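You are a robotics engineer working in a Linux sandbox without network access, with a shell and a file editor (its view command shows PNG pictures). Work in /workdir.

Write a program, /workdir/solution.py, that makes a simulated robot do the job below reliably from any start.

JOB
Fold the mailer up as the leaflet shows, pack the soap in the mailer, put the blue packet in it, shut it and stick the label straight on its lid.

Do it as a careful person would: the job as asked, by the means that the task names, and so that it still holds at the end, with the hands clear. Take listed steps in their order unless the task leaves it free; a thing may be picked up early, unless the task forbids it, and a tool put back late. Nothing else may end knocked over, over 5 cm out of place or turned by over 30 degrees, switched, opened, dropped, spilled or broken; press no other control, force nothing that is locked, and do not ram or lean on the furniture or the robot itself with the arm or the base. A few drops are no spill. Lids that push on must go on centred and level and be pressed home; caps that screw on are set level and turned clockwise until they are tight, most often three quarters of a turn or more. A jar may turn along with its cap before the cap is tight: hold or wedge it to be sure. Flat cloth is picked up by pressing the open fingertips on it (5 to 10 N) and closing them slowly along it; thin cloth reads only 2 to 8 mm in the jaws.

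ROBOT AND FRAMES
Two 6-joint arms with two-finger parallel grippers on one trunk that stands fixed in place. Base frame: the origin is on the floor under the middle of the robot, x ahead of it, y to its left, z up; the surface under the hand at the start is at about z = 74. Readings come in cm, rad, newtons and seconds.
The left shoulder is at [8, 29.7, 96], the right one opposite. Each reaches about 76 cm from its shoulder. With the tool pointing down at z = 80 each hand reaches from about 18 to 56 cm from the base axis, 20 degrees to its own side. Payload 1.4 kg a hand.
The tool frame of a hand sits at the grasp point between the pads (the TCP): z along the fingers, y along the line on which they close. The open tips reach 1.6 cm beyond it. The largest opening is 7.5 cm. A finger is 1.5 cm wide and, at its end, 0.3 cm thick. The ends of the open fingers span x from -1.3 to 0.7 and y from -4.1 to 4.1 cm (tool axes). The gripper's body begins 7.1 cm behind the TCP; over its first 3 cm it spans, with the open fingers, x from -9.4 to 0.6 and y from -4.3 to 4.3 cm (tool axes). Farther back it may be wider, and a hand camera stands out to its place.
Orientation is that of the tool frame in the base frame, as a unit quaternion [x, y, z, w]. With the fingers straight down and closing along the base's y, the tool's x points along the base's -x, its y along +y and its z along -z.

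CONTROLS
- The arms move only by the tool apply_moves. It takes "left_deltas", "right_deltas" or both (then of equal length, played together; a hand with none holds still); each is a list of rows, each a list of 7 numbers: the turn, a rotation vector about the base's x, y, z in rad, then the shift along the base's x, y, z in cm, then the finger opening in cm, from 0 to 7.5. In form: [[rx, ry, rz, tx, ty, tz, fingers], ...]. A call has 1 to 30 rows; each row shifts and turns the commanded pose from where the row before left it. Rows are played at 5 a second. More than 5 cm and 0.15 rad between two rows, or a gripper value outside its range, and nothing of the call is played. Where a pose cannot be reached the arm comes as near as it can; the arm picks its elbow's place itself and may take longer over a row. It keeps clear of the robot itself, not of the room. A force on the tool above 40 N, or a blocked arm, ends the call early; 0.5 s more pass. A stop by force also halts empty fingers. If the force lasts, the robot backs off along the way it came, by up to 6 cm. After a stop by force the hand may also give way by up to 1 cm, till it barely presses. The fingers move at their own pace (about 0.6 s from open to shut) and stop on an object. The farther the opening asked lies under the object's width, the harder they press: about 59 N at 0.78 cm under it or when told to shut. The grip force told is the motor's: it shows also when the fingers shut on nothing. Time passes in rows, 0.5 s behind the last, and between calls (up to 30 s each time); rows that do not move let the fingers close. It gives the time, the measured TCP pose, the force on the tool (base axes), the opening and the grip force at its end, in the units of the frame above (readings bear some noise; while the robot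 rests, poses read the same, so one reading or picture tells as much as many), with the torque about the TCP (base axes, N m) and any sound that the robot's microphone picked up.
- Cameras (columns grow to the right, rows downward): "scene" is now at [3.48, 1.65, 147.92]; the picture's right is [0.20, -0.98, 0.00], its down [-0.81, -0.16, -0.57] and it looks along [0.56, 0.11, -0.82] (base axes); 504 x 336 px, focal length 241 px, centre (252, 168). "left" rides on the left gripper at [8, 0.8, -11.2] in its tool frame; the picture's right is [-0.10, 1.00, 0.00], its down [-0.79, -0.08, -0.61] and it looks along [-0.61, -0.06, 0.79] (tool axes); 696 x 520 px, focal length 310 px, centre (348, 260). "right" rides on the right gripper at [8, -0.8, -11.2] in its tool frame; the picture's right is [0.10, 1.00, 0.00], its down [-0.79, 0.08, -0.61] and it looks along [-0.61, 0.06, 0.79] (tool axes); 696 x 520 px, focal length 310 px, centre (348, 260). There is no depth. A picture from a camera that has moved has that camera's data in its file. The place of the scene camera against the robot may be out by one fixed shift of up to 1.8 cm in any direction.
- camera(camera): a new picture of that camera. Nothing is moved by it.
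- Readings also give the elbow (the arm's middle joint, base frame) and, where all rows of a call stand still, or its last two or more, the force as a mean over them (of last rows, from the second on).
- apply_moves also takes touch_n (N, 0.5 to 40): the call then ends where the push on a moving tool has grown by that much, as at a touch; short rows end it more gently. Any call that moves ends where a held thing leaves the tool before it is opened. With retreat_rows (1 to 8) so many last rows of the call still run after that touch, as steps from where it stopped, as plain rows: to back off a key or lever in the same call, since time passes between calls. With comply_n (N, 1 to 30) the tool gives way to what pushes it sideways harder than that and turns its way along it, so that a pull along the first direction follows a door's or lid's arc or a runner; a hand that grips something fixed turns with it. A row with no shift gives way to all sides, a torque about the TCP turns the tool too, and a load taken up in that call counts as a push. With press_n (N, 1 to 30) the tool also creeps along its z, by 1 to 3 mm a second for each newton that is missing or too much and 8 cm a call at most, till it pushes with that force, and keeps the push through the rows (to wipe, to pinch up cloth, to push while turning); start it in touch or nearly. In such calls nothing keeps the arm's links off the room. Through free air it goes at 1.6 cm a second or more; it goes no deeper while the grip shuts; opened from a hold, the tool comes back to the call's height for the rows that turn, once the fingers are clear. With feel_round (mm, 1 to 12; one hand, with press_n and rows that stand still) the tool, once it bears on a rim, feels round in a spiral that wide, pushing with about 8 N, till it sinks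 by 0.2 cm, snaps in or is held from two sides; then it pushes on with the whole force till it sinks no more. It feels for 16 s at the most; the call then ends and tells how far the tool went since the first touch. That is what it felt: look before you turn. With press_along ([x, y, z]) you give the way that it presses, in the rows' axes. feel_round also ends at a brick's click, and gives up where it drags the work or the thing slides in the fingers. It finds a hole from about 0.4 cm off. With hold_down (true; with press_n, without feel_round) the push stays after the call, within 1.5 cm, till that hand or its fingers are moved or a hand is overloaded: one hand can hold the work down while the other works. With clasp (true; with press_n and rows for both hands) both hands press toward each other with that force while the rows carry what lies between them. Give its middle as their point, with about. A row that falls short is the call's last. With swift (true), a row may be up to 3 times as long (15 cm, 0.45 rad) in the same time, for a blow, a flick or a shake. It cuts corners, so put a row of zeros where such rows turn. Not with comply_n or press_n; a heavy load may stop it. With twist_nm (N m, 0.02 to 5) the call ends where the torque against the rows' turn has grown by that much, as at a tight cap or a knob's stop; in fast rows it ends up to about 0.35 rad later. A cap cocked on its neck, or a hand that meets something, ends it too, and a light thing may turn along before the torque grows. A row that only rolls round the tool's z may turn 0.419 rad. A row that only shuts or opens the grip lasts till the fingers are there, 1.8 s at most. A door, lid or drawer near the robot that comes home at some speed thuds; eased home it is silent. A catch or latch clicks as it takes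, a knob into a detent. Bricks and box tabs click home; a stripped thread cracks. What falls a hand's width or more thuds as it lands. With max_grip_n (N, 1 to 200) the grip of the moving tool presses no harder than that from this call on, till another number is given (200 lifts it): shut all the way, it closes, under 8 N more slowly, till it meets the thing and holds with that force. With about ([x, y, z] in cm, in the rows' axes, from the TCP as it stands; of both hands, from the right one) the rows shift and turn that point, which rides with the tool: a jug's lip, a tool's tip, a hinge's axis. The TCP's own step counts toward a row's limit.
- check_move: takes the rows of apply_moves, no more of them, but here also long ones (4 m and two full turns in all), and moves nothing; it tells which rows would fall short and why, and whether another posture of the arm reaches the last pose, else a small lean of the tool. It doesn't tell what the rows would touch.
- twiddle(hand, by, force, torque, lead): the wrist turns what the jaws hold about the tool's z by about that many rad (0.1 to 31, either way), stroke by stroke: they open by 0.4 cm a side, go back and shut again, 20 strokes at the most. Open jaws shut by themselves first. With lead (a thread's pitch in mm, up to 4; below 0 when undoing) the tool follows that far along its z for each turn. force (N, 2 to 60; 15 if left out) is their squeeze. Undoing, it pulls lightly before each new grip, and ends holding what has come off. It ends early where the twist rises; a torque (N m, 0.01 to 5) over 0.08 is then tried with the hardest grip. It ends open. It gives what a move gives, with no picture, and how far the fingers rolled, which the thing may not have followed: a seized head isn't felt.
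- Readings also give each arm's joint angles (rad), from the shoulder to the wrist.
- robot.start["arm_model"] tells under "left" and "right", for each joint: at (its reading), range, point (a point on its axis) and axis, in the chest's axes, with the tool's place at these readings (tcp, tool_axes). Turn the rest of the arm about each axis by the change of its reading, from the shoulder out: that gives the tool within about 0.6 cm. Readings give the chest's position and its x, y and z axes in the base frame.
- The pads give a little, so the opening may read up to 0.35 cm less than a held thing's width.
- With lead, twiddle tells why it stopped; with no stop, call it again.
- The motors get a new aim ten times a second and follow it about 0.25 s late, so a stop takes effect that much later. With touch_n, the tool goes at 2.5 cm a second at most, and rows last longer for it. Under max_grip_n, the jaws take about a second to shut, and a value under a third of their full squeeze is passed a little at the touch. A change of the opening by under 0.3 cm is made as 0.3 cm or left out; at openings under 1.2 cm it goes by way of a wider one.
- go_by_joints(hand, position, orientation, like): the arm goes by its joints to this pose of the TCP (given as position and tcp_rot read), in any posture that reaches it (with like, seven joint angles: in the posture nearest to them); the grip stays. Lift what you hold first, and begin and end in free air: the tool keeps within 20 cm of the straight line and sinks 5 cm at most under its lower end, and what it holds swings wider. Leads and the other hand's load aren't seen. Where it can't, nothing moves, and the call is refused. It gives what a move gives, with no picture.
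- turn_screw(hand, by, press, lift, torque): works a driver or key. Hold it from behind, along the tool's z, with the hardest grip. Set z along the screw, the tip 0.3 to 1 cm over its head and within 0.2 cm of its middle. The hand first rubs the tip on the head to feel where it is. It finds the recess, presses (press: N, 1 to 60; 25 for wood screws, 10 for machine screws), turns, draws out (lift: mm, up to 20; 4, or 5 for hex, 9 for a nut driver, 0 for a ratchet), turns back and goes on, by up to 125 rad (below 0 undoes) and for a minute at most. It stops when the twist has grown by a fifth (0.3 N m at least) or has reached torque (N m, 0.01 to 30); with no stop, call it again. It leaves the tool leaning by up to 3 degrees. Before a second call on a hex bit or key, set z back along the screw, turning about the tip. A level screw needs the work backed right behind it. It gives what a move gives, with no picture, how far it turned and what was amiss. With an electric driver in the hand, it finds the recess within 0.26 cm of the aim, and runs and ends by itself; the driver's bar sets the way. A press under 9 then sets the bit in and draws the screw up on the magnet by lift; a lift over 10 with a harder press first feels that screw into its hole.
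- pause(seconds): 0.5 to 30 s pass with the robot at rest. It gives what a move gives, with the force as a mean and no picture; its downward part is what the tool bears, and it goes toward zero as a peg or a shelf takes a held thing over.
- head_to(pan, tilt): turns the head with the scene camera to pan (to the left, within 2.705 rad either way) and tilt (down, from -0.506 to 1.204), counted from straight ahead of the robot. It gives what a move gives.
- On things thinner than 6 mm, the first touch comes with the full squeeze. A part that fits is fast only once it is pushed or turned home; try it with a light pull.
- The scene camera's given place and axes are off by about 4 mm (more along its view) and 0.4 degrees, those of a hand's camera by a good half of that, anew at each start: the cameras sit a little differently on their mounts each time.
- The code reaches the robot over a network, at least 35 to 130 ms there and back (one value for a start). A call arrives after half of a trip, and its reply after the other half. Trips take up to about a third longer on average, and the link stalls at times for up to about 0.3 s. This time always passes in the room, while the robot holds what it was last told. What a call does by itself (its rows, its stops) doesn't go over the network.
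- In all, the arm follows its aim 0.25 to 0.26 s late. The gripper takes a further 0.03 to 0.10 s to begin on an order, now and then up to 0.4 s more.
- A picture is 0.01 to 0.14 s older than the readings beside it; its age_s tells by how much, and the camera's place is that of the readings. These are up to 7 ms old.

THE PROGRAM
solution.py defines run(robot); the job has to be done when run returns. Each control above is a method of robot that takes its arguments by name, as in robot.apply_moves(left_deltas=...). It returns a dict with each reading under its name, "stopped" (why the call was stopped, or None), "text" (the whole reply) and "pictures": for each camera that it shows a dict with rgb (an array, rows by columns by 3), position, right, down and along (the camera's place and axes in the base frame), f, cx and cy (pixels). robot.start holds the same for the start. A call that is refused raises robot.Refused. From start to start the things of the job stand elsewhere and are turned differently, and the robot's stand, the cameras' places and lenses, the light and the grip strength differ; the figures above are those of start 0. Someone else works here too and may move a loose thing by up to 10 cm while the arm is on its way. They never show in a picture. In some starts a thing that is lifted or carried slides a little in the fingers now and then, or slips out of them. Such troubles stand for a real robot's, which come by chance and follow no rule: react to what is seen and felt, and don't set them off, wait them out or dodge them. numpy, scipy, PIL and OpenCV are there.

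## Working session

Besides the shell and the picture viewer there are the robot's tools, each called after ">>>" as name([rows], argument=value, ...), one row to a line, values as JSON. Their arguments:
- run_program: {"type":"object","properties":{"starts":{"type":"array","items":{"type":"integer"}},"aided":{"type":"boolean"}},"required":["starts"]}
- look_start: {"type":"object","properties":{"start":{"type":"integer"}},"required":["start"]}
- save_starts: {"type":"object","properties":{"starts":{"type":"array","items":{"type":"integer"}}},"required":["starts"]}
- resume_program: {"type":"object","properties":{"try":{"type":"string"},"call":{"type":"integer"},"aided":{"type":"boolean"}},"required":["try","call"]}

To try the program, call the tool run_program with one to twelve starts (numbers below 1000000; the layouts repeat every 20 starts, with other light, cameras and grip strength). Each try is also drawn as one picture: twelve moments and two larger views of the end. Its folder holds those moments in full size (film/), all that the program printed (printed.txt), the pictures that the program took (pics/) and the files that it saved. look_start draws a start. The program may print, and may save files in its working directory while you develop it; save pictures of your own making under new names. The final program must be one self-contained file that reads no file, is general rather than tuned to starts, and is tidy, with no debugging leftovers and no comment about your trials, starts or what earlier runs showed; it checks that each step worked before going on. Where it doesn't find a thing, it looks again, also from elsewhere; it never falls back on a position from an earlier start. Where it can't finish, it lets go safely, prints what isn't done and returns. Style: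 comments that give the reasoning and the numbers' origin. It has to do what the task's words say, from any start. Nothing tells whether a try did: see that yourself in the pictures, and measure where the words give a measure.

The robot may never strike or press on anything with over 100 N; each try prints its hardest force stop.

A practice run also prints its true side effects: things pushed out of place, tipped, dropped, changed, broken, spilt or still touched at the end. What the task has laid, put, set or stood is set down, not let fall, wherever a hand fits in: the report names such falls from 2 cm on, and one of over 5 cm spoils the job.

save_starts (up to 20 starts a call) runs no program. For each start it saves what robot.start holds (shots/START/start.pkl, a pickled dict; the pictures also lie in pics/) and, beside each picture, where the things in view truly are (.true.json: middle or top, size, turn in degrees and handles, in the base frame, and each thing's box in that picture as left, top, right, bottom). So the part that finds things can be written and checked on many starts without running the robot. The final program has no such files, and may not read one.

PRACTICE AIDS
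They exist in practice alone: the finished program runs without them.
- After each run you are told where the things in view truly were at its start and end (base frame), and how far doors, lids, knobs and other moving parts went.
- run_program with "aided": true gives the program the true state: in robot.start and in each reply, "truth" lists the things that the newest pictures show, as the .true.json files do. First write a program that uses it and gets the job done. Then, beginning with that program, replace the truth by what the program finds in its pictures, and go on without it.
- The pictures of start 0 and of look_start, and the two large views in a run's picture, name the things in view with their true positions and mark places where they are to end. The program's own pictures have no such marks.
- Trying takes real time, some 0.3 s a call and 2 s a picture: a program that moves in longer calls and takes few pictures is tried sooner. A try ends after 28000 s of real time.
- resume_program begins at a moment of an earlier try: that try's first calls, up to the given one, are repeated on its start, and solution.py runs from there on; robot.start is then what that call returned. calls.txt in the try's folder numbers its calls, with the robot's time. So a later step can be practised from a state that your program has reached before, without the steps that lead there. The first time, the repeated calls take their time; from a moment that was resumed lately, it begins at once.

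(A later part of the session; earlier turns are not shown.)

```bash
cd /workdir && cat dev/lib/f_tray.py
```

```text
# --------------------------------------------------------------------------- folding the tray
# A crease springs back to about 0.6 of the angle at which it has been held for some seconds. So
# each flap is folded to about 140 degrees, and then stands nearly square.

MIDDLE = np.array([0.0, 3.84, 0.0])     # of the smallest circle round the flat blank
WALLS = ("front", "back")


def arc(x, crease, radius, angle, toward=1):
    """A point of a wall that is folded by angle about its crease at y = crease."""
    a = np.radians(angle)
    return x, crease + toward * radius * np.cos(a), CARD / 2 + radius * np.sin(a)


def keyed(key, table):
    """Interpolate the columns of a table whose first column is the key."""
    keys, *columns = np.array(table, float).T
    return [np.interp(key, keys, column) for column in columns]


def pressing(frame, points, gap=0.0):
    """(cost, pose) options for pressing on card at these points.

    Pitched by 12 degrees, the hand has its wrist over the fingertips and does not give way.
    """
    tilts = [(0, 12), (0, 19), (0, 6), (0, 26)] + ([] if gap else [(7, 12), (-7, 12)])
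    return [(0.04 * np.hypot(lean, pitch - 12) + 0.15 * k, frame @ hand(x, y, CARD, yaw, lean, pitch, gap, TOE)[0])
            for k, (x, y) in enumerate(points) for yaw in range(-180, 180, 15) for lean, pitch in tilts]


def hold(rig, arm, points, gap, force, beside=(), lid_angles=(), height=3.0):
    """Pin the blank to the table at one of the points, clear of the other hand and of the lid."""
    options = [(cost, [(T, gap)]) for cost, T in pressing(rig.mailer.frame, points, gap)]
    states = [rig.mailer.changed(dict(back=angle, rock=0)) for angle in lid_angles]
    (T, _), = rig.choose(arm, options, states, placed(rig.mailer.frame, rig.other(arm), beside))
    rig.travel(arm, shift(z=height) @ T, gap)
    rig.go(arm, shift(z=0.3) @ T, speed=6)
    rig.press(arm, force)
    rig.expect(dict(rock=0))


def blank_way(rig, goal):
    """Rows of (x, y, yaw) of the blank's middle that take it to goal past the feeder and the clutter."""
    start, end = (np.r_[at(F, MIDDLE)[:2], yaw_of(F)] for F in (rig.mailer.frame, goal))
    edge = at(inv(rig.mailer.frame), rig.mailer.balls()[:, :3])
    fixed = [block for name, block in rig.blocks.items() if name not in GOODS]
    ways = []
    for spin in np.array([0, 360, -360]) + wrap(end[2] - start[2]):
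        last = np.r_[end[:2], start[2] + spin]
        ways.append([start, last])
        for x in range(-8, 9, 4):           # or by way of a place with room to turn
            for y in range(-12, 17, 4):
                pivot = end[:2] + [x, y]
                ways.append([start, np.r_[pivot, start[2]], np.r_[pivot, last[2]], last])
    best = (np.inf, None)
    for way in ways:
        legs = np.linalg.norm(np.diff(way, axis=0) * [1, 1, 0.2], axis=1)
        if legs.sum() < best[0]:
            rows = np.vstack([np.linspace(a, b, int(leg / 1.5) + 2)[1:] for a, b, leg in zip(way, way[1:], legs)])
            points = np.vstack([at(blank_frame(row), edge) for row in rows])
            room = min(block.gaps(np.c_[points, np.zeros(len(points))]).min() for block in fixed)
            cost = legs.sum() + 20 * max(1.5 - room, 0)
            if cost < best[0]:
                best = (cost, np.vstack([start, rows]))
    return best[1]


def blank_frame(row):
    return on_table(*row) @ shift(*-MIDDLE)


def slide_blank(rig):
    """Slide and turn the flat blank, under a fingertip of each hand, to where the folding begins."""
    goal = rig.sites["lift"]
    for _ in range(10):
        off = inv(goal) @ rig.see().frame
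        if np.linalg.norm(at(off, MIDDLE) - MIDDLE) < 1.5 and abs(yaw_of(off)) < 5:
            return
        rows = blank_way(rig, goal)
        rows = rows[:max(np.count_nonzero(np.abs(rows[:, 2] - rows[0, 2]) < 65), 2)]
        while not drag(rig, rows):
            if len(rows) == 2:
                raise Failed("the blank is out of reach")
            rows = rows[:len(rows) // 2 + 1]
    raise Failed("the blank does not follow the hands")


def drag(rig, rows):
    """One stroke along these rows, if the hands can make it."""
    # The wrists trail by about 1 cm, and the blank turns a quarter less than the hands do.
    ahead = rows - rows[0]
    rows = rows + ahead * [0.05, 0.05, 0.3] + np.c_[np.clip(ahead[:, :2], -0.8, 0.8), np.zeros(len(rows))]
    frames = [blank_frame(rows[k]) for k in np.unique(np.linspace(0, len(rows) - 1, 7).round().astype(int))]
    mailers = [rig.mailer.moved(frame) for frame in frames]
    ways = {}
    for arm in rig.arms:
        # All within 9.5 cm of the middle is card. A far blank is taken by its near half.
        bearing = arm.side * (90 + np.clip(4 * (rows[0, 0] - 40), 0, 32)) - ahead[-1, 2] / 2
        point = rows[0, :2] + at(rz(bearing), [9.5, 0, 0])[:2]
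        options = [(cost, [(shift(z=0.3) @ frame @ inv(frames[0]) @ T, 0) for frame in frames])
                   for cost, T in pressing(shift(z=TABLE), [point])]
        try:
            ways[arm] = rig.choose(arm, options, mailers, ways.get(rig.left, ()))
        except Failed:
            return False
    for arm in rig.arms:
        rig.travel(arm, shift(z=2.7) @ ways[arm][0][0], 0)
        rig.engage(arm)
    if np.linalg.norm(rig.see().frame[:3, 3] - frames[0][:3, 3]) < 1:      # else it has been moved meanwhile
        rig.follow({arm: way[:1] for arm, way in ways.items()})
        rig.follow({arm: [STAY] * 5 + way[1:] + [STAY] for arm, way in ways.items()}, 4,
                   press_n=5, press_along=[0, 0, -1])
        rig.follow({arm: [(shift(z=3) @ arm.here, 0)] for arm in rig.arms})
        rig.mailer = rig.mailer.moved(blank_frame(rows[0] + ahead[-1]))
    for arm in rig.arms:
        arm.command, arm.anchor = arm.reading.copy(), None
    return True


def scoop(out, z, angle=0, under=False):
    """The outer finger at the tuck flap's side edge, with the lid raised by angle.

    Upright, its pad lifts the edge by friction; leaning, it is a wedge that slips under the edge.
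    """
    edge = shift(*arc(7.72, WALL_Y, 17.75, angle)) @ shift(z=-CARD / 2)
    if under:
        return moved(edge, hand(out + 1, 0, z + 1.09, 0, 42, 12 + 0.4 * angle, 5, TOE, 1, 1.5))
    return moved(edge, hand(out, 0, z, 4, 8, 0, 5, HEEL, 1))


def lift_lid(rig):
    """Nothing of the flat blank can be gripped: first bend its whole lid up off the table."""
    left, right = rig.arms
    if rig.mailer["back"] > 14:
        return
    slide_blank(rig)
    rig.approach(left, scoop(0.7, 3))
    rig.engage(left)
    hold(rig, right, [(3, 0.5), (5, 0)], 7, 30,
         [scoop(0, 0), scoop(0, 0, 34)] + [scoop(0, 0, angle, True) for angle in (30, 50, 70)], [65])
    rig.see()
    rig.engage(left)
    # The fingertip has to pass a hair over the table, so feel where that is.
    rig.move(left, [scoop(0.7, 0.6)])
    rig.settle(left, placed(left.anchor, left, [scoop(0.7, 0.6)])[0][0])
    rig.move(left, [scoop(0.7, -0.7)], 0.7, touch_n=4)
    z = rig.fingertip(left, HEEL, 1)[2]
    # Aiming 1.8 cm into the edge presses it with about 6 N. Past 14 degrees the crease takes a
    # set, and the edge then stays about 1 cm over the table.
    rig.move(left, [scoop(0.7, z + 0.03), scoop(0.05, z + 0.03), scoop(-1.8, z + 0.12)], 1.5)
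    rig.move(left, [scoop(-1.8, z + 0.12, angle) for angle in (10, 25, 34)], 4)
    rig.move(left, [scoop(-1.8, z, 25), scoop(0, z, 20), scoop(1.5, z, 20)], 5)
    rig.move(left, [scoop(1.5, z + 1, 0, True), scoop(1, z + 0.15, 0, True)]
             + [scoop(-1.3, z + 0.15, angle, True) for angle in range(0, 71, 10)])
    rig.move(left, [scoop(-1.3, z + 0.15, angle, True) for angle in (58, 46, 34, 22)]
             + [scoop(1.5, z, 22, True), scoop(3, z, 28, True)])
    left.anchor = None
    rig.see(["back"], [dict(back=24), dict(back=3)])
    rig.lift_off(right, 6)
    if rig.mailer["back"] <= 14:
        raise Failed("the lid did not come up")


def under_front(rock, depth, gap, out, lean):
    """The lower finger reaching under the front wall's edge, with the blank rocked back."""
    grip = hand(*arc(4.5, WALL_Y, 15.55, rock, -1), 90, lean, 35, gap, 0, -1, depth / 0.82)
    return moved(shift(0.7 * depth, -out), grip)


def front_grip(angle, gap=0, radius=2.6, x=5.0, pitch=30):
    """The fingers astride the front wall, which is folded by angle."""
    return hand(*arc(x, -WALL_Y, radius, angle, -1), 90, angle - 90, pitch, gap)


def fold_front(rig):
    """Pressing the bent lid flat rocks the front wall off the table; pinch it and fold it over."""
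    left, right = rig.arms
    if rig.mailer["front"] > 72:
        return
    lift_lid(rig)
    bend = rig.mailer["back"]
    rig.approach(right, under_front(bend, -2, 4, 1.2, -10))
    rig.engage(right)
    (T, _), = rig.choose(left, [(cost, [(T, 0)]) for cost, T in pressing(rig.mailer.frame, [(-4, 17)])],
                         [rig.mailer.changed(dict(back=0, rock=0))], [(right.here, 4)])
    rig.travel(left, shift(*(8 * UP - rig.mailer.frame[:3, 1])) @ T, 0)
    rig.go(left, shift(z=0.3) @ T, speed=6)
    rig.engage(left)
    rig.expect(dict(rock=bend))
    rock = rig.see(["back", "rock"])["rock"]
    rig.engage(right)
    rig.move(right, [under_front(rock, 0.8, 4, 1.2, -10), under_front(rock, 2.7, 3.8, 0.2, -20)])
    rig.lift_off(left, 9)
    rig.approach(left, hand(22, 12, 12, 0, 20, 15))
    rig.move(right, [(None, 0)] * 4, max_grip_n=25)
    if right.gap < CARD / 2:
        raise Failed("the front wall was missed")

    def grip(angle, radius, gap=0):
        return front_grip(angle, gap, radius, 4.5, 35)

    right.anchor = right.anchor @ shift(y=1.5)
    rig.move(right, [grip(70, 4.2), grip(90, 4.2)])
    rig.mailer = rig.mailer.moved(right.anchor).changed(dict(front=86, rock=0))
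    rig.carry(right, grip(90, 4.2), rig.sites["walls"])
    # With the crease set down on the table, the floor lies against it and the wall folds.
    rig.move(right, [grip(90, 1.5)], 1.5, touch_n=5)
    radius = rig.fingertip(right)[2] - CARD / 2
    rig.move(right, [grip(angle, radius) for angle in (102, 110, 122, 130, 138, 146)])
    rig.wait(10)
    rig.move(right, [grip(angle, radius) for angle in (130, 110, 88)])
    rig.move(right, [(None, 3)])
    rig.move(right, [grip(88, 9, 3)])
    right.anchor = None
    if rig.see([*WALLS, "rock"], [{}, dict(rock=bend), dict(front=30)])["front"] <= 72:
        raise Failed("the front wall did not stay up")


def behind_lid(angle, x=5.5):
    """The shut fingers under the lid and back wall, which are folded as one by angle."""
    radius, lean, pitch = (np.interp(angle, *keys) for keys in (
        ([100, 130], [15.6, 11]), ([30, 130], [48, 8]), ([30, 80], [15, 0])))
    return hand(*arc(x, WALL_Y, radius, angle), 0, lean, pitch, 0, TOE)


def fold_back(rig):
    left, right = rig.arms
    beside = [hand(x, 22, z, 0, 48, 15, 0, TOE) for x, z in ((11, 4), (9.5, 2), (5.5, 2))]
    rig.approach(left, beside[0])
    rig.engage(left)
    hold(rig, right, [(17.5, 0), (18.5, -2)], 2.5, 25, [behind_lid(angle) for angle in (60, 90, 120, 148)],
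         range(60, 141, 10), 3 + 0.12 * rig.mailer["rock"])
    rig.see(WALLS)
    rig.engage(left)
    rig.move(left, beside + [behind_lid(angle) for angle in range(28, 149, 10)], 8)
    rig.wait(10)
    rig.move(left, [behind_lid(angle) for angle in range(140, 55, -10)], 8)
    left.anchor = None
    rig.see(WALLS, [dict(back=82), dict(back=55), {}])
    rig.lift_off(right)
    if rig.mailer["back"] < 72:
        raise Failed("the back wall did not stay up")


def take_front(rig, arm, angle, site):
    """Pinch the front wall, and hold the mailer down by it at a site."""
    rig.approach(arm, front_grip(rig.mailer["front"], 4, 7.5))
    front = rig.see(loose_creases(rig))["front"]
    rig.approach(arm, front_grip(front, 4, 7.5))
    rig.engage(arm)
    rig.move(arm, [front_grip(front, 4)] + [(None, 0)] * 3, max_grip_n=25)
    if arm.gap < CARD / 2:
        raise Failed("the front wall was missed")
    rig.carry(arm, front_grip(angle), site)
    rig.move(arm, [moved(shift(z=-0.3), front_grip(angle))])
    rig.expect(dict(front=angle))


def leave_front(rig, arm, angle):
    rig.move(arm, [front_grip(angle), front_grip(angle, 3)])
    rig.move(arm, [front_grip(angle, 3, 8)])
    arm.anchor = None


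def loose_creases(rig):
    """The creases that stand wherever they have sprung back to. A locked side holds the walls square."""
    return () if rig.mailer["inner+"] > 89 else WALLS


def pushing(panel, angles, point, attitude):
    """The shut fingers against a panel's outer face, their tip over a point of the flat blank."""
    P = folded(angles)[panel]
    T = hand(*at(P, [*point, 0]), *attitude)[0]
    balls = HAND_BALLS[HAND_BALLS[:, 4] != 0]
    p = at(inv(P) @ T, balls[:, :3])
    normals, offsets = PANEL_SIDES[panel]
    over = (p[:, :2] @ normals.T - offsets).max(1) < 0.5 * balls[:, 3]
    return shift(*-P[:3, 2] * np.max((p[:, 2] + balls[:, 3])[over], initial=0)) @ T, 0


# For each ear: where to push it, and (ear's angle, yaw, lean, pitch) that keep the hand clear of
# the lid and the other hand. The push is low: higher up it would tip the wall, not fold the ear.
EAR_PUSHES = {
    "back ear": ((13.0, 6.5), [(0, 10, 42, 0), (50, 3, 34, 29), (95, -4, 33, 32), (142, -4, 29, 39)]),
    "front ear": ((13.0, -6.6), [(0, 34, 33, 21), (50, 33, 18, 21), (95, 35, 10, 40), (142, 70, 10, 40)]),
}


def ear_way(ear, front, back):
    point, attitudes = EAR_PUSHES[ear]
    return [pushing(ear + "+", {"front": front, "back": back, ear + "+": angle}, point, keyed(angle, attitudes))
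            for angle in (-15, *range(0, 150, 18))]


def fold_ears(rig, arm):
    """Fold in the two ears at this hand's end, while the other hand holds the front wall."""
    holder = rig.other(arm)
    take_front(rig, holder, 84, rig.sites["ears" + arm.end])
    for ear in EAR_PUSHES:
        rig.approach(arm, moved(shift(2, 0, 2), ear_way(ear, rig.mailer["front"], rig.mailer["back"])[0]))
        rig.see(["back"])
        way = ear_way(ear, rig.mailer["front"], rig.mailer["back"])
        rig.engage(arm)
        rig.move(arm, way, 7)
        rig.wait(6)
        rig.move(arm, way[:3:-1] + [moved(shift(4, 0, 3), way[4])], 8)
        arm.anchor = None
        rig.expect({ear + arm.end: 83})
    if arm is rig.left:         # else the holder stays for the side wall
        leave_front(rig, holder, 84)


def under_side(angles, out=19.1):
    """The inner finger under a side's far end, for these angles of its three creases.

    The hand opens on the way, so that the outer finger comes down behind the outer wall.
    """
    total = sum(angles)
    P = folded(dict(zip(("side+", "rim+", "inner+"), angles)))["inner+"]
    lean = np.interp(total, [0, 60, 90, 150, 200, 240], [52, 28, 15, 8, 8, 0])
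    pitch = np.interp(total, [0, 120, 220], [3, 16, 24])
    gap = np.interp(total, [50, 110, 200, 245], [0, 6.5, 6.5, 4.5])
    return hand(*at(P, [out, -2, np.interp(total, [0, 110], [-1.6, -0.25])]), 0, lean, pitch, gap, 0, -1)


def side_grip(gap, z=2.3):
    """The fingers astride a side's double wall."""
    return hand(9.0, -1.6, z, 0, 0, 24, gap)


def tilt(angle, pivot):
    """Raises the +x end by angle about the line x = pivot."""
    return shift(x=pivot) @ ry(-angle) @ shift(x=-pivot)


def raise_side(rig, arm, holding, angle, pivot):
    """The holder tips the mailer, the other hand slips under the flat side, and the mailer comes down.

    holding(k) is the holder's grip, from k = 0 (tipped) to 1 (down again).
    """
    holder = rig.other(arm)
    rig.approach(arm, moved(tilt(angle, pivot), under_side((0, 0, 0), 23)))
    rig.see(loose_creases(rig))
    rig.engage(arm)
    rig.move(holder, [moved(tilt(-angle, -pivot), holding(0))], 5)
    rig.move(arm, [moved(tilt(angle, pivot), under_side((side, 0, 0))) for side in (-3, 12)])
    steps = (0.25, 0.5, 0.75, 1)
    rig.follow({
        arm: placed(arm.anchor, arm, [moved(tilt(angle * (1 - k), pivot), under_side((12 + 48 * k, 0, 0)))
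                                      for k in steps]),
        holder: placed(holder.anchor, holder, [moved(tilt(-angle * (1 - k), -pivot), holding(k)) for k in steps]),
    }, 6)


def roll(rig, arm, *stages):
    """Lead the side's far end through these angles of its creases."""
    for a, b in zip(stages, stages[1:]):
        rig.move(arm, [under_side(angles) for angles in np.linspace(a, b, 7)[1:]])
    rig.expect({name + arm.end: angle for name, angle in zip(("side", "rim", "inner"), stages[-1])})


def on_ears(angles, z):
    """One fingertip on the top edge of each ear."""
    P = folded(angles)
    a, b = at(P["front ear+"], [12.5, -9.33, CARD / 2]), at(P["back ear+"], [12.5, 9.33, CARD / 2])
    return hand(*(a + b) / 2 + z * UP, np.degrees(np.arctan2(b[1] - a[1], b[0] - a[0])), 0, 16,
                np.linalg.norm(b - a) - 0.3)


SQUARE = dict.fromkeys(("front", "back", "front ear+", "back ear+"), 92)


def square_walls(rig, arm):
    """Press on the ears at this hand's end. That stands both walls square, which the other side
    needs to close over its ears."""
    def ears(k):
        now = {name: rig.mailer[name.replace("+", arm.end)] for name in SQUARE}
        return {name: now[name] + k * (SQUARE[name] - now[name]) for name in SQUARE}

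    rig.approach(arm, on_ears(ears(0), 1.5))
    rig.see([*WALLS, "side+", "rim+", "inner+"])
    rig.engage(arm)
    rig.move(arm, [on_ears(ears(0), 1.0)])
    rig.settle(arm, placed(arm.anchor, arm, [on_ears(ears(0), 1.0)])[0][0])
    rig.move(arm, [on_ears(ears(0), 0)], 2)
    for k in (0.5, 1):
        rig.move(arm, [on_ears(ears(k), -0.15 * k)], 2)
    rig.press(arm, 10)


def lock_side(rig, arm, heard):
    """Squeeze the double wall until its tab clicks into the floor's slot.

    A hard squeeze drags the tab across the floor, but tilts the wall's top; under a light one the
    top can settle, and a push down seats the tab.
    """
    for _ in range(4):
        for gap, z in ((3, 1.9), (2.2, 1.8), (1.2, 2.2)):
            if gap < arm.gap_command:
                rig.move(arm, [side_grip(gap, z), STAY], 3, max_grip_n=45)
        rig.move(arm, [side_grip(0)] + [STAY] * 8, 4, max_grip_n=7)
        for z in (1.8, 1.3, 0.8):
            if rig.clicks == heard:
                rig.move(arm, [side_grip(0, z), STAY], 2)
        rig.move(arm, [(None, 1.6)])
        rig.move(arm, [side_grip(1.6)], 4)
        if rig.clicks > heard:
            rig.expect({"front": 90, "back": 90, **{name + arm.end: angle for name, angle in (
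                ("front ear", 90), ("back ear", 90), ("side", 90), ("rim", 81), ("inner", 99))}})
            return
    raise Failed("a side wall did not click into the floor")


def first_side(rig):
    left, right = rig.arms
    heard = rig.clicks
    if left.anchor is None:
        take_front(rig, left, 84, rig.sites["ears+"])
    raise_side(rig, right, lambda k: moved(tilt(1.5 * k, 20), front_grip(78 if k == 0 else 84 + 7 * k)), 13, -20)
    rig.expect(dict(front=85))
    roll(rig, right, (60, 0, 0), (92, 15, 12), (92, 60, 20))
    leave_front(rig, left, 90)
    square_walls(rig, left)
    roll(rig, right, (92, 60, 20), (92, 92, 30), (92, 92, 65))
    lock_side(rig, right, heard)
    rig.move(right, [(None, 0)] * 5, max_grip_n=15)
    rig.lift_off(left)


def second_side(rig):
    left, right = rig.arms
    heard = rig.clicks
    rig.approach(left, hand(22, -2, 14, 0, 25, 10))
    rig.carry(right, side_grip(0), rig.sites["side-"])
    raise_side(rig, left, lambda k: side_grip(0, 2.3 - 0.3 * k), 9, -9.5)
    roll(rig, left, (60, 0, 0), (92, 15, 12), (92, 92, 25), (92, 92, 65))
    lock_side(rig, left, heard)
    for arm in rig.arms:
        if arm is right:
            rig.rest(left)
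            rig.carry(right, side_grip(0), rig.sites["pack"])
        rig.move(arm, [(None, 4)])
        rig.move(arm, [side_grip(4, 9)])
        arm.anchor = None
    rig.rest(right)
```

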